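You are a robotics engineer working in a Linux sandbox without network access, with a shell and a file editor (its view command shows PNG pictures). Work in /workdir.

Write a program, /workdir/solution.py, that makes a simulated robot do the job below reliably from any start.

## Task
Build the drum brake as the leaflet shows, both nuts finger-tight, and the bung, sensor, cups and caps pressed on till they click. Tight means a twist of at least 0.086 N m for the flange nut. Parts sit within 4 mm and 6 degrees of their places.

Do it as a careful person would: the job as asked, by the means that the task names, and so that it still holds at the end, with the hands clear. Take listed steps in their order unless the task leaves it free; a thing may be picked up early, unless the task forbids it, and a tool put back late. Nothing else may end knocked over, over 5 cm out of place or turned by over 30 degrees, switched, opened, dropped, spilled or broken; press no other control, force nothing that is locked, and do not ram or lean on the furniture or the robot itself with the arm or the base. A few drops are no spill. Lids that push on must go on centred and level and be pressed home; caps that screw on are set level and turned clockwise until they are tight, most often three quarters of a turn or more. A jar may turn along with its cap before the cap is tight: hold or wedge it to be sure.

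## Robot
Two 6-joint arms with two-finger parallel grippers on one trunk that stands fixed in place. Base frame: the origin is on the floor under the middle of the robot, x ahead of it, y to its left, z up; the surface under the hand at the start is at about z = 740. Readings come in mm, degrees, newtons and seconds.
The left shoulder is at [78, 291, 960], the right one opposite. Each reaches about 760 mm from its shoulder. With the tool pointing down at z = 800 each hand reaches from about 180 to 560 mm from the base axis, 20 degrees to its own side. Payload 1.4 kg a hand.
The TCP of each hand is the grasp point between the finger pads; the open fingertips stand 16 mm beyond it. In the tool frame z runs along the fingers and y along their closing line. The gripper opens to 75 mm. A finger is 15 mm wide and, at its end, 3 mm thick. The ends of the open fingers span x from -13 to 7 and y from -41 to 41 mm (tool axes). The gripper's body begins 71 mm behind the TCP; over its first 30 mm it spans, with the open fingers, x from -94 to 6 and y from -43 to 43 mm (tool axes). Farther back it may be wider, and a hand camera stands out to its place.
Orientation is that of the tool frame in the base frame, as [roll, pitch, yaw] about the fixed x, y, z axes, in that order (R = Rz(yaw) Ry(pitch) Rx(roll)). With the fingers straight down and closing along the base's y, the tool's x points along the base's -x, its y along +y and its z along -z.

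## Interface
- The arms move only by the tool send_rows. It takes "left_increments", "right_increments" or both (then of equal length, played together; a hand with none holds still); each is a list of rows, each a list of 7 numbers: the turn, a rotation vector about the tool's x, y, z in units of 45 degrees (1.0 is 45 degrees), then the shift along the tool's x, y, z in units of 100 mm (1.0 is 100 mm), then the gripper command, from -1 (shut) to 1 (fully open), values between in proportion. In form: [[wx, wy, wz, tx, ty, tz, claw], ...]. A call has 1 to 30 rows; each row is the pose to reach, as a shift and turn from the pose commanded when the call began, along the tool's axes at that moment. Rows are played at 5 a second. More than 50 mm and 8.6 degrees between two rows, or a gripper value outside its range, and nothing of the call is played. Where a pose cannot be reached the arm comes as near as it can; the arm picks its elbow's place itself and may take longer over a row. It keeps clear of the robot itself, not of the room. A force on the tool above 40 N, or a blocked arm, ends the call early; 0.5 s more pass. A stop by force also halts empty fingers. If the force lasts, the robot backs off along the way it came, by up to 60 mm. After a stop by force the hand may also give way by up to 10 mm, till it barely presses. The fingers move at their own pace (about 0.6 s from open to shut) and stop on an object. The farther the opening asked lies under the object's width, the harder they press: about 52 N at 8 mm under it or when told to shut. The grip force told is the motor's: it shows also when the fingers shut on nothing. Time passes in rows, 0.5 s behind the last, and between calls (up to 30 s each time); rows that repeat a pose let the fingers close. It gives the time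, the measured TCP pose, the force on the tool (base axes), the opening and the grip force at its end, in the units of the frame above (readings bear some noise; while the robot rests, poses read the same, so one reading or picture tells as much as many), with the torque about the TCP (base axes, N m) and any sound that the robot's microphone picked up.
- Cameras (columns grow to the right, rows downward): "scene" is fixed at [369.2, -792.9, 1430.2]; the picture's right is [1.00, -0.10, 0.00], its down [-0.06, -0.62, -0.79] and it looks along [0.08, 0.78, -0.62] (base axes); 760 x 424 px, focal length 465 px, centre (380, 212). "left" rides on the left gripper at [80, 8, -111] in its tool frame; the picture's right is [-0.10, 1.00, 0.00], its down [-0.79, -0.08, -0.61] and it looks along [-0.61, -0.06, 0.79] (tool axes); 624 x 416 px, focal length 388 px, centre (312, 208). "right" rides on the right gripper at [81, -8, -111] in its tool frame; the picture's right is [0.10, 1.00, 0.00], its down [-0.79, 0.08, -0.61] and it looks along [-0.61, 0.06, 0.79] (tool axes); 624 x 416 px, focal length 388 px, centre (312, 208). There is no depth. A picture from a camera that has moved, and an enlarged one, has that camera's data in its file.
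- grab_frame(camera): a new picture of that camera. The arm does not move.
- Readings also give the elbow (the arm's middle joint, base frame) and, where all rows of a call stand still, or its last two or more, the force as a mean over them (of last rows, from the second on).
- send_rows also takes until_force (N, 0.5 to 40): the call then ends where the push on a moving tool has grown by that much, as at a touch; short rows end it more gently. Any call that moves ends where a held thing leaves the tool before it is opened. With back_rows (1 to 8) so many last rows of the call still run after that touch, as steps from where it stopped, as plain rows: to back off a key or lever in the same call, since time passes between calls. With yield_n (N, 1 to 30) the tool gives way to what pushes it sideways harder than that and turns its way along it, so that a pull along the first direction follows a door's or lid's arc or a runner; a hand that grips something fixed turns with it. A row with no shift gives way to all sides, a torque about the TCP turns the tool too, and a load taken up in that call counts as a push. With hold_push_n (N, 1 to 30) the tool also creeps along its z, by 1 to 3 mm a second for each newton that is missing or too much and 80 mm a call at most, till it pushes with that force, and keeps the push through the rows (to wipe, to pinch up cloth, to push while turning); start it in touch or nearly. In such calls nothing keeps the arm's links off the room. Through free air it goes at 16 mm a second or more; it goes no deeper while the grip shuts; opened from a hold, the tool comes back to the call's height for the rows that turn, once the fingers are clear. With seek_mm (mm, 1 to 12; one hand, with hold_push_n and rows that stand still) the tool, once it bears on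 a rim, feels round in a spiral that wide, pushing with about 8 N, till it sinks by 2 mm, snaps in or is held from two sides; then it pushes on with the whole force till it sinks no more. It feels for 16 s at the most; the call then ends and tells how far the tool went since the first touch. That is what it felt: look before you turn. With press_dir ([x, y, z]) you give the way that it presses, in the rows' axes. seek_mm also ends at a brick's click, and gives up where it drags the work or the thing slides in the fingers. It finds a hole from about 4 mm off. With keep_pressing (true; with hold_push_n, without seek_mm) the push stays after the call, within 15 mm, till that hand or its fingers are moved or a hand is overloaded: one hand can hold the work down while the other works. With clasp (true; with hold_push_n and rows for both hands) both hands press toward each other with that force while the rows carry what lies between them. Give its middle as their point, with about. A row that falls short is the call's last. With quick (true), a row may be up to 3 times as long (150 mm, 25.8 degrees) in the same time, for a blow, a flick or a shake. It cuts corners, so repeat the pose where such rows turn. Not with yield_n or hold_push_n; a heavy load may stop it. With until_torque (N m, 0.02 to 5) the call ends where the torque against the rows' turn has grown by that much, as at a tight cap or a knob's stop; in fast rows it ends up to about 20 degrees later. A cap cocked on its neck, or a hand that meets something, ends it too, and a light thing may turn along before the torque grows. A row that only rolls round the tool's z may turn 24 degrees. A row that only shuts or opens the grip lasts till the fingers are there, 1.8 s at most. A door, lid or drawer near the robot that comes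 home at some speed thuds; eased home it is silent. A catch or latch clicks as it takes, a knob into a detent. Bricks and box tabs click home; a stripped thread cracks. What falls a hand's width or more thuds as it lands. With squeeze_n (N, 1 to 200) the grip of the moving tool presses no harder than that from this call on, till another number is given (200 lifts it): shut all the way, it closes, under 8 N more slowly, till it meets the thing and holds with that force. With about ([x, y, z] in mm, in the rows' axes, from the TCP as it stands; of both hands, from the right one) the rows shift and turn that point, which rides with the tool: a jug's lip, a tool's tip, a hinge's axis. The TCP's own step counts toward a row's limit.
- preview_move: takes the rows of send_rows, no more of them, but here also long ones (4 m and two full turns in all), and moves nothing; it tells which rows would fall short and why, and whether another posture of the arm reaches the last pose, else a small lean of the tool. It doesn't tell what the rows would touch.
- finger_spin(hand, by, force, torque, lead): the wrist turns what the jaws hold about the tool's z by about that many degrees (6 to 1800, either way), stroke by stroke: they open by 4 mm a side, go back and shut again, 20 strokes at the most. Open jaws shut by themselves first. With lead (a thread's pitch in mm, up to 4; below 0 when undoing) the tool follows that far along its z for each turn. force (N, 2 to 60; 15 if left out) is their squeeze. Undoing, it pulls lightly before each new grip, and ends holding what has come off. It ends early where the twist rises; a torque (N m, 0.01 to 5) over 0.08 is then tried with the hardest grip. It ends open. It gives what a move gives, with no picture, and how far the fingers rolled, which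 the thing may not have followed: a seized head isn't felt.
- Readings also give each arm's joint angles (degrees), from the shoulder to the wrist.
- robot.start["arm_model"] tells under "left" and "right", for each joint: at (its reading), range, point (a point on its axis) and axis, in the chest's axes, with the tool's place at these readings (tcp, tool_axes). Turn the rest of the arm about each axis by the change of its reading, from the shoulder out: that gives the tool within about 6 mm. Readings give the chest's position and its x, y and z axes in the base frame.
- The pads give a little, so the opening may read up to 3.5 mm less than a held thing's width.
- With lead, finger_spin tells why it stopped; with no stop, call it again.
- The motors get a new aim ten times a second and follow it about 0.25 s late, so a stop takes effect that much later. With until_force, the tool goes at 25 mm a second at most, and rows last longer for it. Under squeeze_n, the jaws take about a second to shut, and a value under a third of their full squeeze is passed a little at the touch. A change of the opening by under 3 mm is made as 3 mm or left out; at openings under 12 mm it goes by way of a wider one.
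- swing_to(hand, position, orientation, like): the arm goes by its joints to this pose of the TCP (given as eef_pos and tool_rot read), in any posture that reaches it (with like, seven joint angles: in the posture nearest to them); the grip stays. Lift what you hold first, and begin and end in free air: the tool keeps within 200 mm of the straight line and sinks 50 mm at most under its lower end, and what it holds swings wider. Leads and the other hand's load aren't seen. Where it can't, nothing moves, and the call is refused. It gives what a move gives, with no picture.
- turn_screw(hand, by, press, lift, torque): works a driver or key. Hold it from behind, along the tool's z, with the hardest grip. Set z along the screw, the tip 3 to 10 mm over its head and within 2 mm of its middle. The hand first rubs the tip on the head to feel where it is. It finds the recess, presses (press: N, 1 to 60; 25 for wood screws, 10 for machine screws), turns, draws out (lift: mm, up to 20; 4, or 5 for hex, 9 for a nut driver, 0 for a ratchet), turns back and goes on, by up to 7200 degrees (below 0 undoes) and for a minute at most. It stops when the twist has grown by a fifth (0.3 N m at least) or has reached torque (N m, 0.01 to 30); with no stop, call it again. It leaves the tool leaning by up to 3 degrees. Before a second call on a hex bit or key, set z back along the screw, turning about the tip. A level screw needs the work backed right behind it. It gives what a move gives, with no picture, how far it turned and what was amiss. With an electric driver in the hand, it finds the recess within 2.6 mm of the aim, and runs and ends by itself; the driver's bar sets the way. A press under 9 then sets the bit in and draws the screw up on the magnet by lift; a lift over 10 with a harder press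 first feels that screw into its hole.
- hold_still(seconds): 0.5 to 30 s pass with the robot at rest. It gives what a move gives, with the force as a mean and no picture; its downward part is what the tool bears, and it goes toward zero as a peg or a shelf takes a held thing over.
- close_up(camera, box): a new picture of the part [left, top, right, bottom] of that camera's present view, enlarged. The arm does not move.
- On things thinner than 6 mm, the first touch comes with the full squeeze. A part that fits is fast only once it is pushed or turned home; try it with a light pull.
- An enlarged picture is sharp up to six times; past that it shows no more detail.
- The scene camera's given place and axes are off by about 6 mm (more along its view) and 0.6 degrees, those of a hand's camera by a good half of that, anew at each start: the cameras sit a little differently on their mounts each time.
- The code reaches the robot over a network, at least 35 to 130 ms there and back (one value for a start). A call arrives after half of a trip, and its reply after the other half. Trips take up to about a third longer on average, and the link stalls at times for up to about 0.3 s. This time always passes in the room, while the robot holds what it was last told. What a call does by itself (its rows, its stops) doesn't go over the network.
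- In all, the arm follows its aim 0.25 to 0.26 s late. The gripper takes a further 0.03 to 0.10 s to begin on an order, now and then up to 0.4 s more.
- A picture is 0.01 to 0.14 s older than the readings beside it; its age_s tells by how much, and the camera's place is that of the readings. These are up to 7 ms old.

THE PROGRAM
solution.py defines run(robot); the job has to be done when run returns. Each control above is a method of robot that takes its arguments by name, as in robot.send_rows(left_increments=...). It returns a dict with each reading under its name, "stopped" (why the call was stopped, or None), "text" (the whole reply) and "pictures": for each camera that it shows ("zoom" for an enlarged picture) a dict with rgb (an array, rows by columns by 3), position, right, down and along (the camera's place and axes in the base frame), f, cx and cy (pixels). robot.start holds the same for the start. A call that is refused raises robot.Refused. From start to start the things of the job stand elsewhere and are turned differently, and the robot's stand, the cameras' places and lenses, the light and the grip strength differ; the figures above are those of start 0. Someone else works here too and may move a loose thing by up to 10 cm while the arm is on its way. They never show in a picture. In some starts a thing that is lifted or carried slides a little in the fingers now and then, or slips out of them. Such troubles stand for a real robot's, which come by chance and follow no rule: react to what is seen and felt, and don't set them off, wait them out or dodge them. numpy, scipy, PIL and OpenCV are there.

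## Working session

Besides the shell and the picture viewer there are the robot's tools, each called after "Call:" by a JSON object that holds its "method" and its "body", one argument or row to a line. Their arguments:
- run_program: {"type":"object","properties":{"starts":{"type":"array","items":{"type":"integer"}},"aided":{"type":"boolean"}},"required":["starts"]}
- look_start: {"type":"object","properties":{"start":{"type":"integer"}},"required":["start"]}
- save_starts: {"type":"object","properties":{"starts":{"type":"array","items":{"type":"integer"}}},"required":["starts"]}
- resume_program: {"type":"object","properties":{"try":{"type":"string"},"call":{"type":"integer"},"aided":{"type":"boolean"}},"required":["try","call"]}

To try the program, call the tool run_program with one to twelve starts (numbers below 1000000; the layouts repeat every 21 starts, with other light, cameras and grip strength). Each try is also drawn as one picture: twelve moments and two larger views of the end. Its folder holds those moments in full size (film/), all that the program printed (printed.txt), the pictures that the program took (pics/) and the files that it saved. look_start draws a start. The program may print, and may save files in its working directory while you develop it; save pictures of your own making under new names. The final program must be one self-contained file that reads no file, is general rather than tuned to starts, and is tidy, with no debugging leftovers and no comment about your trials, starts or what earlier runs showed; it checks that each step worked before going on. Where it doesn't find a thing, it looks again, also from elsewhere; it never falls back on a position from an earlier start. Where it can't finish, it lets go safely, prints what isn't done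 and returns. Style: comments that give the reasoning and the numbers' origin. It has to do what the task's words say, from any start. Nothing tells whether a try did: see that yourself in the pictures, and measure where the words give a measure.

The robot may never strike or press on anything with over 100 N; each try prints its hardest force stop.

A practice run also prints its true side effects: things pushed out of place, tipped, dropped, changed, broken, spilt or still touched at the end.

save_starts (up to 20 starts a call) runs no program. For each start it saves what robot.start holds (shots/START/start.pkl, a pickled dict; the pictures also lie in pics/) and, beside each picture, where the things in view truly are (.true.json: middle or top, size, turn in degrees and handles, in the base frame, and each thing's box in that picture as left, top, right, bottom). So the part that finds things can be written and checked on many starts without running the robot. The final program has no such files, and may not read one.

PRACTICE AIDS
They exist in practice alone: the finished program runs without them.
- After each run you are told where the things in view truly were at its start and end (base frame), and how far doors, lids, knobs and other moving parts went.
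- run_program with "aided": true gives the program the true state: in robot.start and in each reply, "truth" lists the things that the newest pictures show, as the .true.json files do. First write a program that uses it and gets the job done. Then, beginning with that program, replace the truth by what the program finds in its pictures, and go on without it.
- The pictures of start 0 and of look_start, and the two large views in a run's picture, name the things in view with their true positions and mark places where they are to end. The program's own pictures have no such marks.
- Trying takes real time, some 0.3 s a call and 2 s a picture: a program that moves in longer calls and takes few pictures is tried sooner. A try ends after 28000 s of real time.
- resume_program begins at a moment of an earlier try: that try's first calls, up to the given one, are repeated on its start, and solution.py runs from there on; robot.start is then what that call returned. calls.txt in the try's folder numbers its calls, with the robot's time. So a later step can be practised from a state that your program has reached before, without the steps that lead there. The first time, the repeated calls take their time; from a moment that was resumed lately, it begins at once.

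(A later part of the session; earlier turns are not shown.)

```bash
cd /workdir/dev; cat src/60_plan*
```

```text
# ---------------------------------------------------------------- choosing a grasp

# The fingertips touch things 2 mm sooner than their pictures suggest.
FEELER = FINGER_RINGS + (FINGER_RINGS[..., 2:] > 0) * 2.0 * UP
FINGER_SIDE = np.r_[FEELER[:, 0], FEELER[::-1, 3]] * (1, 0, 1)
# The gripper's body and the camera on its bracket, as the scene camera shows them, with a little to spare.
HAND_BOXES = [np.array([(x, y, z) for x in xs for y in (-half, half) for z in zs], float)
              for xs, half, zs in (((-98, 12), 69, (-94, -53)), ((-48, 102), 24, (-144, -106)), ((-85, 0), 45, (-240, -90)))]
SIGHT = unit(np.array([-80.0, 0, 127]))   # from the camera to the fingertips
DETOUR = 1.5                              # the cost of putting a thing down on its way


@lru_cache(maxsize=None)
def hand_pieces(shut, opened):
    """Convex hulls round the half of the hand at y > 0, while it opens from one width to another."""
    fingers = [np.concatenate([FEELER[some].reshape(-1, 3) + (0, width / 2, 0) for width in (shut, opened)])
               for some in (slice(3, 6), slice(2, 4), slice(0, 3))]
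    return [(points, np.unique(ConvexHull(points).equations.round(6), axis=0)) for points in fingers + HAND_BOXES]


def clearance(tool, points, shut, opened):
    """The gap between the hand and the table or the points. Heights are known best, so 2 mm less of it will do there."""
    points = apply(inv(tool), points - 2 * UP)
    points[:, 1] = np.abs(points[:, 1])
    gap = 6.0
    for corners, planes in hand_pieces(shut, opened):
        near = points[((points > corners.min(0) - gap) & (points < corners.max(0) + gap)).all(1)]
        lowest = apply(tool, np.r_[corners, corners * (1, -1, 1)])[:, 2].min()
        gap = min(gap, lowest - TABLE + 2, (near @ planes[:, :3].T + planes[:, 3]).max(1).min(initial=gap))
    return gap


@dataclass
class Grasp:
    grip: Grip
    tool: np.ndarray   # in the part's frame
    cost: float

    @property
    def opening(self):
        return min(max(self.grip.width + 8, 14), 75)   # under 12 mm, the fingers would go by way of a wider opening


@lru_cache(maxsize=None)
def grasps_of(kind, tipped):
    """Each grip from both sides, with the tool tilted about the closing line: so the arm reaches much farther. A part
    that is tipped over may also be taken from its side or its underside."""
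    grasps = []
    for grip in kind.grips:
        ways = [(swing, 0) for swing in grip.swings]
        if tipped:
            ways = [(swing, 0) for swing in range(-180, 180, 15)] if len(ways) > 1 else [(0, tip) for tip in (0, 90, 180, 270)]
        for tilt in (*range(-44, 61, 4), 50, 54):   # at about 54, the camera meets the table
            tilted = turn(y=180 - tilt)
            a = apply(tilted, FINGER_SIDE)
            b, height = np.roll(a, -1, 0), a[:, 2].min() + grip.sink
            cut = (a[:, 2] > height) != (b[:, 2] > height)
            ends = a[cut, 0] + (height - a[cut, 2]) / (b - a)[cut, 2] * (b - a)[cut, 0]
            middle = np.clip(ends.mean(), a[a[:, 2].argmin(), 0] - 5, a[a[:, 2].argmin(), 0] + 5)
            # A tilted finger may also stop short of the part's middle, to stay clear of what is behind it.
            for side, (swing, tip), short in product((0, 180) if kind.symmetry == 1 else (0,), ways, (0, 4) if tilt > 30 else (0,)):
                point = grip.point + (kind.middle[2] - grip.point[2]) * (1 - np.cos(np.radians(tip))) * UP
                tool = shift(*point) @ turn(z=grip.yaw + side) @ turn(swing, tip) @ shift(-middle - short, 0, -height) @ tilted
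                grasps.append(Grasp(grip, tool, grip.cost + (tilt / 35) ** 2 + min(abs(swing) / 20, 1.5) ** 2 + short / 2))
    return grasps


@dataclass
class Plan:
    cost: float
    arm: Arm
    grasp: Grasp
    start: np.ndarray
    goal: np.ndarray
    first: np.ndarray   # the turns of the part's frame that the grasp goes with, where it lies and where it is to go
    last: np.ndarray
    way_in: np.ndarray  # level steps that take the hand, and then the part, round the plate's rim
    way_out: np.ndarray
    openings: tuple = ()   # of the fingers, at both ends


class Site:
    """One end of a part's way, with what is near it. A fine one needs a steep view and an arm that follows well."""

    def __init__(self, scene, thing, place, fine):
        self.place, self.kind, self.fine, self.failures = place, thing.kind, fine, scene.failures
        middle = apply(place, thing.kind.middle)
        points = np.concatenate([apply(other.place, other.kind.shape.cloud) for other in scene.things if other is not thing])
        self.points = points[norm(points[:, :2] - middle[:2]) < 150 + thing.kind.size]
        self.own = apply(place, thing.kind.shape.cloud)
        self.ways_in = self.ways_out = [np.zeros(3)]
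        if self.own[:, 2].min() < RAILS - 3:
            self.ways_in = np.outer((0, 8, 16, 28, 45), unit((middle - scene.plate.pose[:3, 3]) * (1, 1, 0)))
            self.ways_out = [way for way in self.ways_in if norm((self.own + way - scene.plate.pose[:3, 3])[:, :2]).min() > 116]

    def options(self, arm, grasp):
        """The turns under which the arm can take this grasp here, the easiest first: (strain, turn)."""
        found = []
        for turned in self.kind.turns():
            tool = self.place @ turned @ grasp.tool
            # A round part that lies on its side is taken with the closing line about level.
            if self.kind.symmetry or abs(self.place[2, 2]) > 0.9 or abs(tool[2, 1]) < 0.14:
                flat = max(np.degrees(np.arccos(-tool[2, :3] @ SIGHT)) - 45, 0) / 10
                failed = sum(norm(to_twist(inv(failure) @ tool) / (80, 80, 80, 20, 20, 20)) < 1 for failure in self.failures)
                found.append(((arm.strain(tool) + flat ** 2 if self.fine else arm.strain(tool, 9) / 2) + 2 * failed, turned))
        return sorted((one for one in found if one[0] < np.inf), key=lambda one: one[0])

    def best(self, options, grasp, bound):
        """The cheapest of these options that leaves room for the hand: (cost, turn, way in, way out)."""
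        def price(gap):
            return max(4.5 - gap, 0) ** 2 / 4 if gap > 1.5 else np.inf

        def easiest(tool, ways, shut, opened, past_it):
            best, there = (np.inf, None), clearance(tool, self.points, shut, opened)
            for way in ways:
                if norm(way) / 40 + price(there) >= best[0]:
                    break
                steps = [shift(*way * share + lift * UP) @ tool for share, lift in ((0.5, 0), (1, 1), (1, 10), (1, 22), (1, 36))]
                gap = min(there, *(clearance(step, self.points, shut, opened) for step in steps))
                if past_it and way.any():
                    gap = min(gap, *(clearance(step, self.own, opened, opened + 0.1) for step in steps))
                best = min(best, (norm(way) / 40 + price(gap), way), key=lambda one: one[0])
            return best

        best, width, opening = (bound, None, None, None), grasp.grip.width, grasp.opening
        for strain, turned in options:
            tool = self.place @ turned @ grasp.tool
            if (strain < best[0] and strain + 2 * price(clearance(tool, self.points, width + 2, opening)) < best[0]
                    and clearance(tool, self.own, opening, opening + 0.1) > 2):
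                cost_in, way_in = easiest(tool, self.ways_in, width + 2, opening, True)
                cost_out, way_out = (easiest(tool, self.ways_out, width, width + 2, False) if len(self.ways_in) > 1
                                     else (cost_in, way_in))
                if strain + cost_in + cost_out < best[0]:
                    best = strain + cost_in + cost_out, turned, way_in, way_out
        return best

    def opening(self, grasp, turned, way):
        """The widest opening that there is room for: the soft arm strays by up to 6 mm on its way down and up."""
        tool, openings = self.place @ turned @ grasp.tool, [min(grasp.opening + more, 75) for more in (12, 8, 4, 0)]
        steps = [tool] + [shift(*way + lift * UP) @ tool for lift in (1, 10, 22, 36)]
        gaps = [min(clearance(step, self.points, grasp.grip.width + 2, opening) for step in steps) for opening in openings]
        return next(opening for opening, gap in zip(openings, gaps) if gap > min(gaps[-1], 5) - 0.3)


def plan_move(scene, thing, first, last, fine, bound=np.inf):
    """The best plan to take a thing from one place to another with one grasp; None if there is none under the bound."""
    sites, tries = [Site(scene, thing, first, False), Site(scene, thing, last, fine)], []
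    for arm in scene.arms:
        for grasp in grasps_of(thing.kind, lean(first) > 20):
            puts = grasp.cost < bound and sites[1].options(arm, grasp)
            picks = puts and grasp.cost + puts[0][0] < bound and sites[0].options(arm, grasp)
            if picks:
                tries.append((grasp.cost + picks[0][0] + puts[0][0], arm, grasp, picks, puts))
    best = None
    for least, arm, grasp, picks, puts in sorted(tries, key=lambda one: one[0]):
        if least >= bound:
            break
        put = sites[1].best(puts, grasp, bound - grasp.cost - picks[0][0])
        pick = put if put[1] is None else sites[0].best(picks, grasp, bound - grasp.cost - put[0])
        if pick[1] is not None:
            bound = grasp.cost + pick[0] + put[0]
            best = Plan(bound, arm, grasp, first, last, pick[1], put[1], pick[2], pick[3])
    if best:
        best.openings = sites[0].opening(best.grasp, best.first, best.way_in), sites[1].opening(best.grasp, best.last, 0)
    return best


def free_places(scene, thing, tip=0):
    """Poses for a thing on the table in front of the plate, where both arms get at it: the roomiest for each heading."""
    kind = thing.kind
    others = KDTree(np.concatenate([apply(other.place, other.kind.shape.cloud[::5])[:, :2]
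                                    for other in scene.things if other is not thing]))
    for yaw in range(0, 360, 45) if tip else (0, 45, -45, 90, -90) if kind.size > 20 else (0,):
        places = []
        for x, y in product(range(320, 441, 20), range(-160, 221, 20)):
            place = shift(x, y) @ turn(z=yaw) @ shift(*-apply(turn(y=tip), kind.middle)[:2]) @ kind.rest(TABLE, y=tip)
            own = apply(place, kind.shape.corners)[:, :2]
            room = others.query(np.r_[own, [(x, y)]])[0].min()
            if room > 15 and own[:, 0].min() > NEAR_EDGE + 30:
                places.append((min(room, 45) - abs(y) / 10 - abs(x - 370) / 10, place))
        if places:
            yield max(places, key=lambda one: one[0])[1]


def plan_step(scene, thing, seat):
    """The plan for a thing's next move: to its seat, or to a place from which it gets there much better."""
    best = plan_move(scene, thing, thing.pose, seat, True)
    bound = best.cost if best else np.inf
    # The cover is too flat, and the strut too uneven, to be taken well from the bare table.
    for place in free_places(scene, thing) if bound > DETOUR + 1 and not (best and thing.kind in (COVER, STRUT)) else ():
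        second = plan_move(scene, thing, place, seat, True, bound - DETOUR)
        first = second and plan_move(scene, thing, thing.pose, place, False, 4 * (bound - DETOUR - second.cost))
        if first:
            best, bound = first, DETOUR + second.cost + first.cost / 4
            best.cost = bound
    return best


def plan_retreat(scene, thing, plan):
    """The plan to put a held thing down again: where it came from, unless that was on the plate."""
    ways = [(place, turned) for place in (free_places(scene, thing) if scene.on_plate(apply(plan.start, thing.kind.middle)) else ())
            for _, turned in Site(scene, thing, place, False).options(plan.arm, plan.grasp)]
    goal, last = ways[0] if ways else (shift(*plan.way_out) @ plan.start, plan.first)
    return replace(plan, goal=goal, last=last, openings=(plan.grasp.opening,) * 2)


def plan_way_out(scene, thing):
    """A move for a thing that can't be brought nearer to its seat as it is: onto its side, from where it can be stood
    up, or else a move of a neighbour out of the hand's way. Tells the plan and what it moves."""
    def cheapest(thing, first, places):
        return min(filter(None, (plan_move(scene, thing, first, place, False) for place in places)),
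                   key=lambda plan: plan.cost, default=None)

    if lean(thing.pose) > 20:
        routes = [(cheapest(thing, thing.pose, [place]), cheapest(thing, place, free_places(scene, thing)))
                  for place in free_places(scene, thing, 90)]
        routes = [route for route in routes if all(route)]
        if routes:
            return min(routes, key=lambda route: route[0].cost + route[1].cost)[0], thing
    for other in sorted(scene.things, key=lambda other: norm(other.middle - thing.middle) - other.kind.size):
        near = norm(other.middle - thing.middle) < other.kind.size + thing.kind.size + 60
        plan = near and other is not thing and other.kind.seats and not other.seat and cheapest(other, other.pose, free_places(scene, other))
        if plan:
            return plan, other
    return None, thing
```

```bash
cd /workdir/dev; cat src/70_job*
```

```text
# ---------------------------------------------------------------- the job

ATTEMPTS = 14        # at one step; a part that has fallen on its head needs five of them
DOWN = 3.2           # a seated part may seem this high; one that is caught on a pin or rim is 6 mm high or more
ON_THREAD = 9.0      # a nut that stands on its stud's thread is 6.5 mm high
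PITCH = 1.25         # of the M8 studs
LAST_ROLL = -108.0   # where a stroke on a nut ends, just short of the wrist's limit
TIGHT = 0.22         # N m: the task's 0.086, the wrist's friction of up to 0.07, and some to spare


def spin_pose(arm, nut, tilt, roll):
    """The tool's pose on a nut at this place, with the fingertips well above its flange."""
    x, y, _ = nut[:3, 3] - AXES[arm.side]
    return (shift(*nut[:3, 3] + 9 * UP) @ turn(z=np.degrees(np.arctan2(y, x))) @ turn(y=-tilt) @ turn(z=roll)
            @ turn(y=180) @ shift(z=-14))


def strokes_for(arms, stud):
    """The arm, its tilt and its strokes' span for a nut on this stud.

    Strokes by a multiple of 60 degrees meet the flats again. The wrist stands 44 mm beside the tool's axis, so that long
    ones take more reach. The pads put up with a lean of a few degrees."""
    for tilt, span, arm in product(range(16), (180, 120, 60), arms):
        if (tilt <= 2 or span == 60) and all(arm.strain(spin_pose(arm, stud, tilt, LAST_ROLL + roll)) < np.inf
                                             for roll in range(0, span + 1, 15)):
            return arm, tilt, span
    raise Mishap("its stud is out of reach")


class Job:
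    """Moves the parts and builds the brake."""

    def __init__(self, robot):
        self.scene = Scene(robot)
        self.finder = Finder(self.scene)
        self.plan = None   # the latest one

    # ------------------------------------------------------------ taking and leaving

    def go(self, arm, goal):
        self.scene.use(arm)
        if not arm.travel(goal):
            self.scene.failures.append(goal)
            raise Mishap("the hand didn't get there")

    def pick(self, thing, plan):
        """Takes a part and lifts it, unless it lies so far from where it was believed that the plan no longer holds."""
        scene, arm, grasp, self.plan = self.scene, plan.arm, plan.grasp, plan

        def goal(lift, out=1):
            return shift(*plan.way_in * out + lift * UP) @ thing.pose @ plan.first @ grasp.tool

        def give_up(reason):
            if thing.holder:
                thing.pose, thing.holder, arm.load = thing.place @ inv(plan.first), None, None
            scene.failures.append(goal(0, 0))
            arm.open_to(plan.openings[0])
            for lift in (3, above):
                arm.glide(goal(lift), 10)
            self.finder.lose(thing, True)
            raise Mishap(reason)

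        def check(quality):
            if quality < SEEN:
                self.finder.mirages.append((thing.kind, thing.middle))
                self.finder.lose(thing, False)
                raise Mishap("it isn't where it was seen")

        arm.set_width(plan.openings[0])
        above = thing.corners[:, 2].max() + 6 - apply(goal(0), FINGER_SIDE)[:, 2].min()
        self.go(arm, goal(above + 12) @ shift(z=-22))   # back along the tool, so that a tilted camera has it in view
        check(scene.look(arm, [thing], thing.corners, NUDGED))
        if norm(thing.corners - apply(plan.start, thing.kind.shape.corners)).max() > 12:
            return False
        arm.glide(goal(above))
        check(scene.look(arm, [thing], thing.corners, NUDGED) + 0.1)   # the fingers now hide some of it
        arm.settle(goal(above), 3, 4)
        for out in (1, 0) if plan.way_in.any() else (0,):
            if arm.glide(arm.steady(goal(0.5, out), 1), 5, until_force=TOUCH) and arm.short_of(goal(0, out)) > 3.5:
                give_up("something is in the fingers' way")
        arm.settle(goal(0, 0), 2, 0.9)
        arm.open_to(0)
        if not -4.5 < arm.width - grasp.grip.width < 2:
            give_up("the fingers didn't get hold of it")
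        # The fingers have pushed it into line; along them it is where it was seen.
        point, start, plan.start = grasp.grip.point, arm.tool, thing.pose
        held = apply(inv(start) @ thing.pose @ plan.first, point) * (1, 0, 1)
        thing.restart(shift(*held - apply(inv(grasp.tool), point)) @ inv(grasp.tool), 1, 0.3, 1, 0.7, 1, 0.7)
        thing.holder, arm.load, arm.gripped = arm, thing, arm.width
        for lift, step in ((2, 10), (40, 20)) if plan.way_out.any() else ((40, 20),):
            raised = shift(*plan.way_out + lift * UP) @ start
            if arm.glide(raised, step, until_force=PULL) and arm.short_of(raised) > 12:
                give_up("it is stuck")
        scene.look(arm, [thing], thing.corners, SLID)
        return True

    def release(self, thing, plan, fall):
        arm, place = plan.arm, thing.place
        self.scene.belief.tie(thing.rows, thing.slope(), spread(0.5, 0.5, 0.7, 1, 1, 0.5))
        thing.pose, thing.holder, arm.load = shift(z=-fall) @ place @ inv(plan.last), None, None
        thing.belief.tie(thing.rows, thing.belief.widen(thing.rows, carry(plan.last)), np.zeros((6, 6)))
        arm.open_to(plan.openings[1])
        arm.glide(shift(z=45) @ arm.tool, 15)

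    def set_down(self, thing, plan):
        """Stands a held part on the table. The touch tells the height better than the arm does."""
        scene, arm = self.scene, plan.arm

        def goal(lift):
            return shift(z=lift) @ plan.goal @ plan.last @ inv(thing.pose)

        self.go(arm, goal(20))
        scene.look(arm, [scene.plate, thing], None, SLID)
        arm.glide(goal(6), 8)
        arm.glide(arm.steady(goal(-10), 1), 4, until_force=6)
        self.release(thing, plan, 0)
        thing.restart(levelled(thing.pose, plan.goal), 3, 3, 0.3, 0.2, 0.2, 3)
        scene.look(arm, [thing], thing.corners)

    # ------------------------------------------------------------ fitting

    def carriers(self, kind, seat):
        """The seated parts whose pins it goes onto, each with its pin's place in the plate's frame."""
        return [(thing, np.array([x, y, seat[2] + kind.travel])) for carrier, x, y in kind.pegs
                for thing in self.scene.things if thing.kind is carrier and norm(np.subtract((x, y), seat[:2])) < kind.size]

    def seat_of(self, kind, seat):
        """Where a part belongs: as in the leaflet, but following the pins that it goes onto."""
        plate, pose = self.scene.plate.pose, shift(*seat)
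        pins = [(pin, apply(inv(plate) @ thing.pose, pin - thing.seat)) for thing, pin in self.carriers(kind, seat)]
        if pins:
            drawn, found = (np.array(points) * (1, 1, 0) for points in zip(*pins))
            lines = [complex(*(points[-1] - points[0])[:2]) for points in (drawn, found)]
            yaw = np.angle(lines[1] * lines[0].conjugate(), deg=True)
            pose = shift(*found.mean(0)) @ turn(z=yaw) @ shift(*-drawn.mean(0)) @ pose
        return plate @ pose

    def sits(self, thing, seat, height):
        """Whether all of a part is within the task's 4 mm of its seat, no higher than this, and level. For a small one,
        its axis tells."""
        kind, off = thing.kind, inv(self.seat_of(thing.kind, seat)) @ thing.pose
        points = kind.shape.corners if kind.size > 20 else np.outer((0, 2), kind.middle)
        misses = [apply(off @ turned, points) - points for turned in kind.turns(360)]
        return ((kind.size < 20 or lean(off) < 4)
                and any(norm(miss[:, :2]).max() < 4 and np.abs(miss[:, 2]).max() < height for miss in misses))

    def push_home(self, thing):
        """Presses on a part's top with the shut fingers. Tells whether it clicked."""
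        scene, arm = self.scene, self.scene.arm
        rot = shift(*-arm.tool[:3, 3]) @ arm.tool
        tip = min(apply(rot, FINGER_SIDE), key=lambda point: point[2])

        def goal(lift):
            return shift(*apply(thing.pose, (0, 0, 2 * thing.kind.middle[2])) - tip + lift * UP) @ rot

        arm.open_to(18 if thing.kind is CUP else 0)   # a cup's rim is pressed on both sides of the pin
        arm.glide(goal(8))
        scene.look(arm, [scene.plate, thing], thing.corners)
        arm.glide(goal(-2), 3)
        clicked = arm.press()
        arm.glide(goal(30), 15)
        return clicked

    def screw_home(self, thing, seat):
        """Spins a nut that stands on its stud down, stroke by stroke, till it is tight on its seat."""
        scene, trim = self.scene, np.zeros(3)
        arm, tilt, span = strokes_for(scene.arms, self.seat_of(NUT, seat))

        def height():
            return (thing.pose - self.seat_of(NUT, seat))[2, 3]

        def goal(roll, lift=0.0):
            return spin_pose(arm, shift(z=max(height(), 0) + lift) @ self.seat_of(NUT, seat), tilt, roll)

        def rolled():
            return stance_of(arm.side, arm.tool @ inv(arm.bend))[5]

        def roll_to(last, step, **options):
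            rolls = np.linspace(rolled(), last, int(np.ceil(abs(last - rolled()) / step)) + 1)[1:]
            return arm.send([shift(*trim) @ pose_of(arm.side, arm.stance_for(goal(roll))) for roll in (*rolls, last)],
                            quick=step > ROW_TURN, **options)

        def resists():
            """A stop may come from the joints' friction, so the twist is read at rest. It grows by 0.02 N m a degree."""
            for _ in range(4):
                if rolled() > LAST_ROLL - 2:
                    arm.send([arm.command @ turn(z=4)] * 3)
                if arm.twist > TIGHT:
                    return True
            return False

        first = LAST_ROLL + span
        arm.set_width(23)
        self.go(arm, goal(first, 20))
        scene.look(arm, [scene.plate, thing], thing.corners)
        arm.glide(goal(first), 5, until_force=TOUCH)
        trim += (arm.command - arm.reading)[:3, 3]
        for stroke in range(1, 10 * 360 // span):   # it takes six turns
            trim += np.clip(0.5 * (goal(first) - arm.tool)[:3, 3], -1.5, 1.5)
            arm.open_to(0)
            if arm.width < 10.5:
                raise Mishap("the fingers have ridden up on it")
            near = height() < 1 + PITCH * span / 360
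            tight = near and stroke > 1 and arm.twist > TIGHT / 2 and resists()
            for _ in range(12):
                if tight or rolled() < LAST_ROLL + 10 or not roll_to(LAST_ROLL, 7 if near else 15, until_torque=0.13):
                    break
                tight = resists()
            arm.open_to(23)
            turned = first - rolled()
            thing.pose = shift(z=-min(PITCH * turned / 360, max(height(), 0))) @ thing.pose @ turn(z=-turned)
            thing.doubt(0.05, 0.05, 0.2, 0.05, 0.05, 10)
            if not tight:
                roll_to(first, 15)
            if near or tight or stroke * span % 360 == 0:
                scene.look(arm, [scene.plate, thing], thing.corners)
            if tight:
                break
        arm.glide(shift(z=30) @ arm.tool, 10)
        thing.fast = tight and height() < 2.5
        if not thing.fast and height() < 4:   # too far down the thread to be taken off
            raise Mishap("it isn't tight yet")

    def put(self, thing, plan, seat):
        """Lowers a held part onto its seat by eye, presses it home if it is to click, and lets it go."""
        scene, arm, kind = self.scene, plan.arm, thing.kind
        carriers = list(dict.fromkeys(thing for thing, _ in self.carriers(kind, seat)))
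        trim = np.zeros(3)

        def height():
            return (thing.place - self.seat_of(kind, seat))[2, 3]

        def miss():
            return (thing.place - self.seat_of(kind, seat))[:3, 3] * (1, 1, 0)

        def goal(lift):
            """Down among the pins, the hand isn't swung about for a small part's lean."""
            tool = shift(z=lift) @ self.seat_of(kind, seat) @ plan.last @ inv(thing.pose)
            within = 90 if kind.size < 20 and height() < kind.travel - 2 else np.degrees(0.4 / kind.size)
            return arm.steady(tool, within, thing.pose[:3, 3])

        def look():
            points = np.r_[thing.corners, apply(self.seat_of(kind, seat) @ plan.last, kind.shape.corners)]
            return scene.look(arm, [scene.plate, *carriers, thing], points, SLID)

        def has_room():
            width, last = plan.grasp.grip.width, goal(kind.drop)
            return (arm.strain(last, 4, 5) < np.inf
                    and clearance(last, Site(scene, thing, plan.goal, True).points, width, width + 2) > -1)

        def sinks():
            """Works it down its pins, pushing with no more than about 13 N. Tells whether it got there."""
            arm.glide(goal(kind.drop + 2), 6, until_force=12)
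            for _ in range(3):
                arm.wriggle(goal(max(kind.drop, height() - 7) - 2), 0.8, 6, 0.5, thing.middle)
                look()
                down = kind.clicks or height() < kind.drop + 3
                if down and (norm(miss()) < 1.5 or kind.screws) or norm(miss()) > 5:
                    break
                arm.ease()
            return down and norm(miss()) < 3.5

        for carrier in carriers:   # they have some play
            carrier.doubt(0.3, 0.3, 0.05, 0.05, 0.05, 0.3)
        self.go(arm, goal(kind.travel + 16))
        arm.sounds = ""
        scene.look(arm, [scene.plate, *carriers, thing], None, SLID)
        for attempt in range(7):
            arm.glide(goal(kind.travel + 4), 8)
            if look() < 0.3 or not has_room():
                raise Mishap("it has slid too far in the fingers")
            arm.wriggle(shift(*trim) @ goal(kind.travel - 5), 1 + 0.2 * attempt, 9)
            look()
            if height() > kind.travel - 2 and not (kind.clicks and norm(miss()) < 0.9):
                trim -= np.clip(0.4 * miss(), -1.5, 1.5)   # on its way down, the arm strays the same way each time
            elif norm(miss()) < 5 and (kind.clicks and height() < 6 or sinks()):
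                break
            if height() < kind.travel - 2:
                arm.glide(shift(z=kind.travel + 6 - height()) @ arm.tool, 8, until_force=PULL)
            arm.glide(goal(kind.travel + 14), 8)
        else:
            scene.failures.append(goal(kind.drop))
            raise Mishap("it doesn't go onto its seat")
        thing.fast = kind.clicks and arm.press(28)
        arm.ease()
        look()
        self.release(thing, plan, 0 if kind.fastens and not thing.fast else height())
        seen = look() > 0.55
        if seen and kind.clicks and not thing.fast and self.sits(thing, seat, kind.travel):
            thing.fast = self.push_home(thing)
        if not (thing.fast or seen and self.sits(thing, seat, ON_THREAD if kind.screws else DOWN) or self.finder.confirm(thing, SLID)):
            self.finder.lose(thing, True)
            raise Mishap("it didn't stay on its seat")

    # ------------------------------------------------------------ step by step

    def loose(self, kind):
        return [thing for thing in self.scene.things if thing.kind is kind and not thing.seat]

    def empty_hand(self):
        """Puts down what is still held after a mishap, or takes note that it has fallen."""
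        for thing in [thing for thing in self.scene.things if thing.holder]:
            if thing.holder.load:
                self.set_down(thing, plan_retreat(self.scene, thing, self.plan))
            else:
                self.finder.lose(thing, True)

    def advance(self, kind, seat):
        """Makes the next move that brings a part of this kind nearer to this seat."""
        scene, goal = self.scene, shift(z=kind.drop) @ self.seat_of(kind, seat)
        plans = [(plan_step(scene, thing, goal), thing) for thing in self.loose(kind)]
        # What has fallen on the plate may be in the way, so it goes first.
        plan, thing = min([one for one in plans if one[0]], default=(None, None),
                          key=lambda one: (not scene.on_plate(one[1].middle), one[0].cost))
        if not plan:
            plan, thing = plan_way_out(scene, plans[0][1])
        if not plan:   # it may have been seen wrongly
            self.finder.mirages.append((kind, thing.middle))
            self.finder.lose(thing, True)
            raise Mishap("there is no way to take it")
        if self.pick(thing, plan):
            if plan.goal is goal:
                self.put(thing, plan, seat)
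            else:
                self.set_down(thing, plan)

    def fit(self, kind, seat):
        """Brings a part of this kind to this seat, whatever happens on the way. Tells whether it worked."""
        for _ in range(ATTEMPTS):
            try:
                self.empty_hand()
                if not self.loose(kind) and kind not in self.finder.clues:
                    self.finder.look_for(kind)
                for lost in list(self.finder.clues):
                    self.finder.look_for(lost)
                for thing in self.loose(kind):
                    if kind.screws and self.sits(thing, seat, ON_THREAD):
                        self.screw_home(thing, seat)
                    if thing.fast if kind.fastens else self.sits(thing, seat, DOWN):
                        thing.seat = seat
                        return True
                if not self.loose(kind):
                    break
                self.advance(kind, seat)
            except Mishap as mishap:
                print(f"{kind.name}: {mishap}")
        return False

    def open_steps(self):
        done = [(thing.kind, thing.seat) for thing in self.scene.things]
        return [(kind, seat) for kind in STEPS for seat in kind.seats if (kind, seat) not in done]

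    def build(self):
        """Takes the steps in their order, as far as they work."""
        self.finder.find_plate()
        self.finder.survey()
        for kind, seat in self.open_steps():
            if not self.fit(kind, seat):
                raise Mishap(f"the {kind.name} couldn't be fitted")

    def withdraw(self):
        """Leaves the hands empty and clear of the work."""
        arm = self.scene.arm
        with suppress(Mishap):
            self.empty_hand()
        with suppress(Mishap):
            if arm.load:
                arm.load = None
                arm.open_to(arm.width + 10)
            self.scene.park(arm)


def run(robot):
    job = Job(robot)
    try:
        job.build()
    except Mishap as mishap:
        print(f"Stopped: {mishap}.")
    finally:
        job.withdraw()
    left = [kind.name for kind, _ in job.open_steps()]
    print(f"Not fitted: {', '.join(left)}." if left else "The brake is built.")
```

```bash
cd /workdir/dev; cat src/50_scene* src/55_find*
```

```text
# ---------------------------------------------------------------- the things on the table

NEAR_EDGE = 270.0   # the table begins a little beyond this x
LEAFLET = 145.0     # the leaflet's foot is at least this far behind the plate's middle
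FOUND = 0.4         # a poorer fit tells nothing; most true ones have a quality of 0.6 to 0.8
SEEN = 0.5          # the least quality that proves a thing to be there
# What may have happened, each as the quality under which it is tried, and the sigmas of a thing's shift and turn.
SLID = ((0.75, (2, 2, 2, 4, 4, 4)), (0.58, (5, 5, 5, 12, 12, 12)))   # in the fingers, or as it was let go
NUDGED = ((0.7, (8, 8, 0.3, 0.2, 0.2, 10)),)                         # over the table
WRIST_PLAY = spread(0.1, 0.2, 0.3, 1.3, 0.7, 0.3)   # by joint: a hand that hangs in balance tips through 2 degrees of play


class Thing:
    """One thing. Its pose is in the base frame, or in the tool's frame while a hand holds it."""

    def __init__(self, belief, kind):
        self.belief, self.kind, self.pose = belief, kind, np.eye(4)
        self.holder = self.seat = None
        self.fast = False   # it has clicked, or is tight
        self.rows = belief.join(self, np.eye(6))

    def spread(self, *sigmas):
        """The covariance of its error, for sigmas along and about the axes that its pose is given in."""
        rot = block_diag(self.pose[:3, :3], self.pose[:3, :3])
        return rot.T @ spread(*sigmas) @ rot

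    def restart(self, pose, *sigmas):
        """Forgets what was known."""
        self.pose = pose
        self.belief.tie(self.rows, np.zeros((6, len(self.belief.cov))), self.spread(*sigmas))

    def correct(self, change):
        self.pose = self.pose @ from_twist(change)

    @property
    def place(self):
        return self.holder.tool @ self.pose if self.holder else self.pose

    @property
    def middle(self):
        return apply(self.place, self.kind.middle)

    @property
    def corners(self):
        return apply(self.place, self.kind.shape.corners)

    def slope(self):
        """How its place changes with the filter's errors."""
        own = self.belief.widen(self.rows, np.eye(6))
        return own + carry(inv(self.pose)) @ self.holder.slope() if self.holder else own

    def doubt(self, *sigmas):
        """Allows for its having moved."""
        self.belief.cov[self.rows, self.rows] += self.spread(*sigmas)


@dataclass
class Wish:
    """A way in which a part may lie."""
    kind: Kind
    rest: np.ndarray
    ground: str
    rough: bool = False   # it may lean on something, or lie a little higher


@dataclass
class Sighting:
    kind: Kind
    place: np.ndarray
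    score: float
    view: int             # tells the pictures apart
    rough: bool = False

    @property
    def middle(self):
        return apply(self.place, self.kind.middle)


def wishes(kind, fallen):
    """The ways in which a kind of part is laid out, or may come to rest after a fall: anywhere, also on its own pin."""
    levels = dict(table=TABLE, tray=RAILS, dark=FLOOR, web=FLOOR + 18)
    laid = [Wish(kind, kind.rest(levels[ground], y=tip), ground) for ground in ["tray" if kind.in_tray else "table"]
            for tip in ((0, 90) if kind is SENSOR else (0,))]
    if not fallen:
        return laid
    tips = [(0, angle) for angle in range(0, kind.rolls + 1, 30)]
    if kind.size > 20:
        tips += [(12, 0), (-12, 0), (0, 12), (0, -12)]
    return (laid + [Wish(kind, kind.rest(height, *tip), ground, True) for ground, height in levels.items() for tip in tips
                    if kind.in_tray or ground != "tray"]
            + [Wish(kind, shift(z=FLOOR + kind.seats[0][2] + lift), "web", True) for lift in (0, kind.travel / 2, kind.travel)])


class Scene:
    """Finds the things and keeps track of them."""

    def __init__(self, robot):
        self.belief, self.things, self.plate, self.views = Belief(), [], None, 0
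        self.arms = [Arm(robot, side, self.belief) for side in AXES]
        self.arm = self.arms[1]   # the one at work
        self.failures = []        # poses of the tool that didn't work out

    def add(self, kind, pose, *sigmas):
        self.things.append(Thing(self.belief, kind))
        self.things[-1].restart(pose, *sigmas)
        return self.things[-1]

    def around(self, arm, middle, size, *but):
        """All that may hide, or lie behind, something at this place, in the camera's frame."""
        back, shape = inv(arm.camera), arm.hand()
        aim = apply(back, middle)
        for thing in self.things:
            other = apply(back, thing.middle)
            reach = size / norm(aim) + thing.kind.size / norm(other)
            if thing not in but and norm(unit(other) - unit(aim)) < 1.2 * reach:
                shape += thing.kind.shape.plain().at(back @ thing.place)
        return shape

    def measure(self, arm, picture, thing, maybe=()):
        """Fits a thing to a picture and, if it is there, learns from that. Tells the fit's quality.

        Maybe it has moved: that is believed only if it makes for a better fit. Where the fixed plate seems to have
        moved, the arm's wrist has."""
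        pose, size = inv(arm.camera) @ thing.place, norm(thing.kind.shape.corners - thing.kind.middle).mean()
        slope = thing.slope() - carry(inv(thing.place) @ arm.tool) @ arm.slope()
        # The model and the picture's blur put an outline off by a little, which tells most on the distance.
        ray = pose[:3, 3] @ pose[:3, :3]
        blurred = 0.06 + 0.2 * norm(ray) / picture.focal
        noise = spread(*[0.08] * 3, *[0.1 + np.degrees(blurred / size)] * 3)
        noise[:3, :3] += np.outer(ray, ray) * (blurred / size) ** 2
        before = slope @ self.belief.cov @ slope.T + noise
        others = self.around(arm, thing.middle, 1.3 * size, thing)
        fit = fit_shape(picture, thing.kind.shape, pose, before, others)
        rows, doubts = thing.rows, [(under, thing.spread(*sigmas)) for under, sigmas in maybe]
        if thing is self.plate:
            rows, doubts = slice(arm.rows.start + 6, arm.rows.start + 12), [(0.6, WRIST_PLAY)]
        for under, doubt in doubts:
            if fit and fit.quality < under:
                wider = before + slope[:, rows] @ doubt @ slope[:, rows].T
                moved = fit_shape(picture, thing.kind.shape, pose, wider, others)
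                if moved and moved.quality > max(fit.quality + 0.07, SEEN) and moved.length > 0.7 * fit.length:
                    self.belief.cov[rows, rows] += doubt
                    fit, before = moved, wider
        if fit and fit.quality > FOUND:
            self.belief.learn(slope, to_twist(inv(pose) @ fit.pose), before, np.linalg.inv(np.linalg.inv(before) + fit.information))
        return fit.quality if fit else 0.0

    def look(self, arm, things, points=None, maybe=()):
        """Measures things in one picture, which is enlarged round the points, if there are any. Tells how well the last
        thing fits, which is the one that may have moved."""
        picture = arm.picture() if points is None else arm.picture_of(points)
        for thing in things[:-1]:
            self.measure(arm, picture, thing)
        return self.measure(arm, picture, things[-1], maybe)

    def viewpoint(self, arm, point, distance, tilt=-15, sideways=0, roll=0, beyond=0.3):
        """A pose from which the camera sees a point just beyond the fingertips, as steeply as the arm can."""
        ahead = apply(arm.mount, distance * unit(np.array([0, -beyond, 1])))
        x, y, _ = point - AXES[arm.side]
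        for tilt in range(tilt, 56, 5):
            goal = (shift(*point) @ turn(z=np.degrees(np.arctan2(y, x))) @ turn(y=-tilt) @ turn(x=sideways)
                    @ turn(z=roll) @ turn(y=180) @ shift(*-ahead))
            if arm.strain(goal) < 3:
                return goal
        return None

    def park(self, arm):
        """Draws an arm back to its own side, clear of the other one and of the table."""
        x, y, _ = AXES[arm.side]
        arm.travel(shift(x + 230, 1.25 * y, TABLE + 190) @ turn(z=0.06 * y) @ turn(y=180))

    def use(self, arm):
        """Only one arm works at a time."""
        if arm is not self.arm:
            self.park(self.arm)
        self.arm = arm

    def on_plate(self, point):
        return norm((point - self.plate.pose[:3, 3])[:2]) < 113 and point[2] > FLOOR

    def find_plate(self, arm, picture):
        """Looks for the round plate, then for its turn. It stands level at a known height."""
        hidden = picture.covered(arm.hand())
        wanted = (hidden == 0) & (self.on_table(arm, picture)[..., 0] > NEAR_EDGE)
        for place in propose(picture, arm.camera, DISH, shift(z=FLOOR), "table", wanted, hidden, 1):
            fits = [fit_shape(picture, PLATE.shape, inv(arm.camera) @ shift(*place[:3, 3]) @ turn(z=yaw),
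                              spread(4, 4, 8, 2.5, 2.5, 8), arm.hand()) for yaw in range(0, 360, 20)]
            fit = max(filter(None, fits), key=lambda fit: fit.quality, default=None)
            if fit and fit.quality > 0.45:
                place = arm.camera @ fit.pose
                self.plate = self.add(PLATE, shift(*place[:2, 3], FLOOR) @ turn(z=heading(place)), 20, 20, 0.3, 0.05, 0.05, 4)

    def on_table(self, arm, picture):
        """Where each pixel's ray meets the table; nowhere, if it is too flat."""
        rays = unit(picture.rays(np.dstack(np.meshgrid(*map(np.arange, picture.size))))) @ arm.camera[:3, :3].T
        return np.where(rays[..., 2:] < -0.45, arm.camera[:3, 3] + rays * (TABLE - arm.camera[2, 3]) / rays[..., 2:], -np.inf)

    def search(self, arm, picture, kinds, fallen, near=None):
        """Sightings of these kinds in a picture, or only near a point."""
        camera, sightings = arm.camera, []
        hidden = cv2.dilate(picture.covered(arm.hand()), np.ones((5, 5), np.uint8))
        points, plate = self.on_table(arm, picture), picture.covered(PLATE.shape.at(inv(camera) @ self.plate.pose)) > 0
        table = (points[..., 0] > NEAR_EDGE) & ~plate
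        # The leaflet stands behind the plate and shows all parts, but none in strong colours at its true size.
        behind = (points[..., 0] > self.plate.pose[0, 3] + LEAFLET) & (np.abs(points[..., 1] - self.plate.pose[1, 3]) < 330)
        if near is not None:
            pixels = np.dstack(np.meshgrid(*map(np.arange, picture.size)))
            close = norm(pixels - picture.project(apply(inv(camera), near))) < (kinds[0].size + 5) * picture.focal / norm(near - camera[:3, 3])
            plate, table = plate & close, table & close
        for wish in [wish for kind in kinds for wish in wishes(kind, fallen)]:
            kind, ground = wish.kind, wish.ground
            wanted = plate if ground in ("dark", "web") else table & ~behind if kind.paint in ("metal", "grey", "brown") else table
            cov = spread(2, 2, 2, 8, 8, 8) if wish.rough else spread(1, 1, 1.5, 0.7, 0.7, 1.5)
            most = len(kind.seats) + (len(kind.spots) == 1) + (kind.paint == "metal")
            for place in [place for spot in kind.spots for place in
                          propose(picture, camera, kind, wish.rest, ground, wanted & (hidden == 0), hidden, most, spot)]:
                others = self.around(arm, apply(place, kind.middle), kind.size, *[one for one in self.things if one.kind.seats])
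                fit = fit_shape(picture, kind.shape, inv(camera) @ place, cov, others, ground)
                if fit:
                    found = camera @ fit.pose
                    sightings.append(Sighting(kind, found if wish.rough else levelled(found, wish.rest),
                                              judge(picture, wish, fit.pose, others, hidden), self.views, wish.rough))
        self.views += 1
        return sightings


def judge(picture, wish, pose, others, hidden):
    """The score of a sighting. A scrap of an outline tells little, and bare metal has next to nothing but its outline."""
    edges = Edges(picture, wish.kind.shape, pose, others, 200, wish.ground)
    pixels = picture.project(apply(pose, wish.kind.shape.cloud[::3]))
    share = (picture.holds(pixels) & (sample(hidden, pixels[None])[0] == 0)).mean()
    if len(edges) < 12 or wish.kind.paint == "metal" and share * edges.alignment() < 0.4:
        return 0.0
    return edges.agreement(picture, pose[None], 1.0, 200)[0] * min(share / 0.6, 1) - 0.05 * wish.rough


def levelled(pose, rest):
    """The pose that is nearest to this one among those that rest like the other."""
    return shift(*pose[:2, 3]) @ turn(z=heading(pose @ inv(rest))) @ shift(*-rest[:2, 3]) @ rest


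# ---------------------------------------------------------------- searching

SURE = 0.68   # no false sighting scores this high
LIKELY = 0.6  # a sighting that scores less gets a picture of its own
# Points on the table to look at, as x and the distance from the middle line. The pictures overlap by a part's size.
NEAR_VIEWS = ((380, 40), (320, 250), (335, 400), (430, 250), (515, 250), (600, 250))
FAR_VIEWS = ((470, 430), (600, 430), (690, 250), (330, 100), (340, 500), (690, 430), (650, 0))
COUNTS = {kind: len(kind.seats) or 1 for kind in STEPS + [TRAY]}


def missing(found):
    """The kinds of which there are more than these things or sightings."""
    return [kind for kind, count in COUNTS.items() if sum(one.kind is kind for one in found) < count]


def choose(sightings, things=()):
    """The best sightings that get in the way neither of each other nor of known things, as far as their kinds are missing."""
    def worth(one):
        """A true thing shows at the same place from elsewhere, too."""
        again = [other.score for other in sightings
                 if other.kind is one.kind and other.view != one.view and norm(other.middle - one.middle) < 12]
        return one.score + 0.15 * max(again, default=0)

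    def rivals(one, other):
        """Parts are laid out apart, but one that has fallen may lie on another."""
        alike, apart = one.kind.paint == other.kind.paint, norm(other.middle - one.middle)
        if TRAY in (one.kind, other.kind) or not alike and (one.rough or one.kind.in_tray != other.kind.in_tray):
            return False
        return apart < (50 if alike and min(one.kind.size, other.kind.size) > 60 else 12 if other.view == one.view else 20)

    def in_turn(ranked):
        chosen = [Sighting(thing.kind, thing.pose, 1, -1) for thing in things if thing.kind in COUNTS]
        for one in ranked:
            if one.kind in missing(chosen) and not any(rivals(one, other) for other in chosen):
                chosen.append(one)
        return [one for one in chosen if one.view >= 0]

    ranked = sorted((one for one in sightings if one.score > 0.35), key=worth, reverse=True)
    best = in_turn(ranked)
    # Each shoe is nearly the other one turned round, so they are also tried the other way round.
    swapped = [in_turn([other for other in ranked if other.kind is not one.kind or not rivals(one, other)])
               for one in best if one.kind in (LEADING, TRAILING)]
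    return max([best] + swapped, key=lambda chosen: sum(map(worth, chosen)))


class Finder:
    """Takes the hand cameras round to find things."""

    def __init__(self, scene):
        self.scene = scene
        self.mirages = []   # the kinds and places of things that weren't there on a closer look
        self.clues = {}     # by kind, where one went missing and whether it may have fallen

    def views(self, points):
        middle = self.scene.plate.pose[1, 3] / 2
        return [(arm, np.array([x, middle + np.copysign(y, AXES[arm.side][1]), TABLE]))
                for arm in self.scene.arms[::-1] for x, y in points]

    def nearest(self, point):
        """The arm for a look at a point; rather the one that is at work."""
        return min(self.scene.arms, key=lambda arm: norm((point - AXES[arm.side])[:2]) - 60 * (arm is self.scene.arm))

    def face(self, arm, *view):
        """Brings an arm's camera to a viewpoint, if it can."""
        goal = self.scene.viewpoint(arm, *view)
        if goal is None:
            return False
        self.scene.use(arm)
        return arm.travel(goal)

    def find_plate(self):
        """Finds the plate, which stands ahead of the robot. Seen from three sides, it also tells each arm's errors."""
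        scene, ahead = self.scene, [(520, 20), (460, 200), (460, -160), (620, 20), (420, 20)]
        for x, y in ahead:
            arm = scene.arms[y < 0]
            if not scene.plate and self.face(arm, np.array([x, y, FLOOR]), 330, 0, 0, 0, 0.17):
                picture = arm.picture()
                scene.find_plate(arm, picture)
        if not scene.plate:
            raise Mishap("the backing plate is nowhere to be seen")
        scene.measure(scene.arm, picture, scene.plate)
        views = [(arm, distance, tilt, side * sideways, side * roll) for arm, side in zip(scene.arms, (1, -1))
                 for distance, tilt, sideways, roll in ((330, 0, 0, 0), (270, -10, 0, 50), (270, 15, 15, -40))]
        for arm, *view in views[1:]:
            if self.face(arm, scene.plate.pose[:3, 3], *view, 0.17):
                scene.look(arm, [scene.plate])

    def sight(self, arm, point, kinds, fallen=False):
        """Sightings of these kinds round a point. What is small and faint is looked for in enlarged pictures."""
        scene = self.scene
        if not kinds or not self.face(arm, point, 290):
            return []
        picture = arm.picture()
        scene.measure(arm, picture, scene.plate)
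        found = scene.search(arm, picture, [kind for kind in kinds if kind not in (NUT, CUP)], fallen)
        faint = [kind for kind in kinds if kind in (NUT, GREEN, CUP)]
        for box in ([0, 0, 330, 220], [294, 0, 624, 220]) if faint else ():
            found += scene.search(arm, arm.picture(box), faint, fallen)
        for one in found:
            one.score -= 0.2 * sum(kind is one.kind and norm(middle - one.middle) < 15 for kind, middle in self.mirages)
        if fallen:   # only a closer look tells which way up it lies
            found = [close for one in choose(found, scene.things) for close in
                     scene.search(arm, arm.picture_of(apply(one.place, one.kind.shape.corners)), [one.kind], True, one.middle)]
        return found

    def take(self, one):
        return self.scene.add(one.kind, one.place, *((4, 4, 4, 8, 8, 8) if one.rough else (4, 4, 0.3, 0.2, 0.2, 3)))

    def survey(self):
        """Looks the table over till all is surely found, and takes the likeliest sightings for true."""
        sightings, seen_again = [], []

        def unsure():
            return missing([one for one in choose(sightings) if one.score > SURE])

        for view in self.views(NEAR_VIEWS):
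            sightings += self.sight(*view, unsure())
        for one in sorted(choose(sightings), key=lambda one: -one.middle[1]):
            if one.score < LIKELY and all(norm(one.middle - point) > 60 for point in seen_again):
                seen_again.append(one.middle)
                sightings += self.sight(self.nearest(one.middle), one.middle, unsure())
        for one in choose(sightings):
            self.take(one)

    def confirm(self, thing, maybe):
        """Measures a thing from two sides, and gives it up unless it fits."""
        arm = self.nearest(thing.middle)
        qualities = [self.scene.look(arm, [self.scene.plate, thing], thing.corners, maybe)
                     for sideways in (-15, 15) if self.face(arm, thing.middle, 250, 10, sideways)]
        if qualities and np.mean(qualities) > SEEN:
            return True
        self.mirages.append((thing.kind, thing.middle))
        self.scene.things.remove(thing)
        return False

    def lose(self, thing, fallen):
        """Gives up where a thing was believed to be. If it lay in the tray, it may have gone with the tray."""
        self.clues[thing.kind] = thing.middle, fallen
        with_tray = thing.kind.in_tray and not fallen
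        self.scene.things = [one for one in self.scene.things if one is not thing and not
                             (with_tray and not one.seat and (one.kind.in_tray or one.kind is TRAY))]

    def look_for(self, kind):
        """Searches round the point where a part went missing, then all over the table. Tells whether it found one."""
        scene = self.scene
        point, fell = self.clues.pop(kind, (np.array([400, 0, TABLE]), False))
        arm, point = self.nearest(point), np.r_[point[:2], TABLE]
        near = [(arm, point + step * unit((point - AXES[arm.side]) * (1, 1, 0))) for step in (-20, -85, 45)]
        far = sorted(self.views(NEAR_VIEWS + FAR_VIEWS), key=lambda view: (view[0] is not arm, norm(view[1] - point)))
        for views, fallen in product((near, far), sorted({fell, True})):
            for view in views:
                found = choose(self.sight(*view, [kind] if fallen else missing(scene.things), fallen), scene.things)
                if kind in [one.kind for one in found if self.confirm(self.take(one), SLID if one.rough else NUDGED)]:
                    return True
        return False
```

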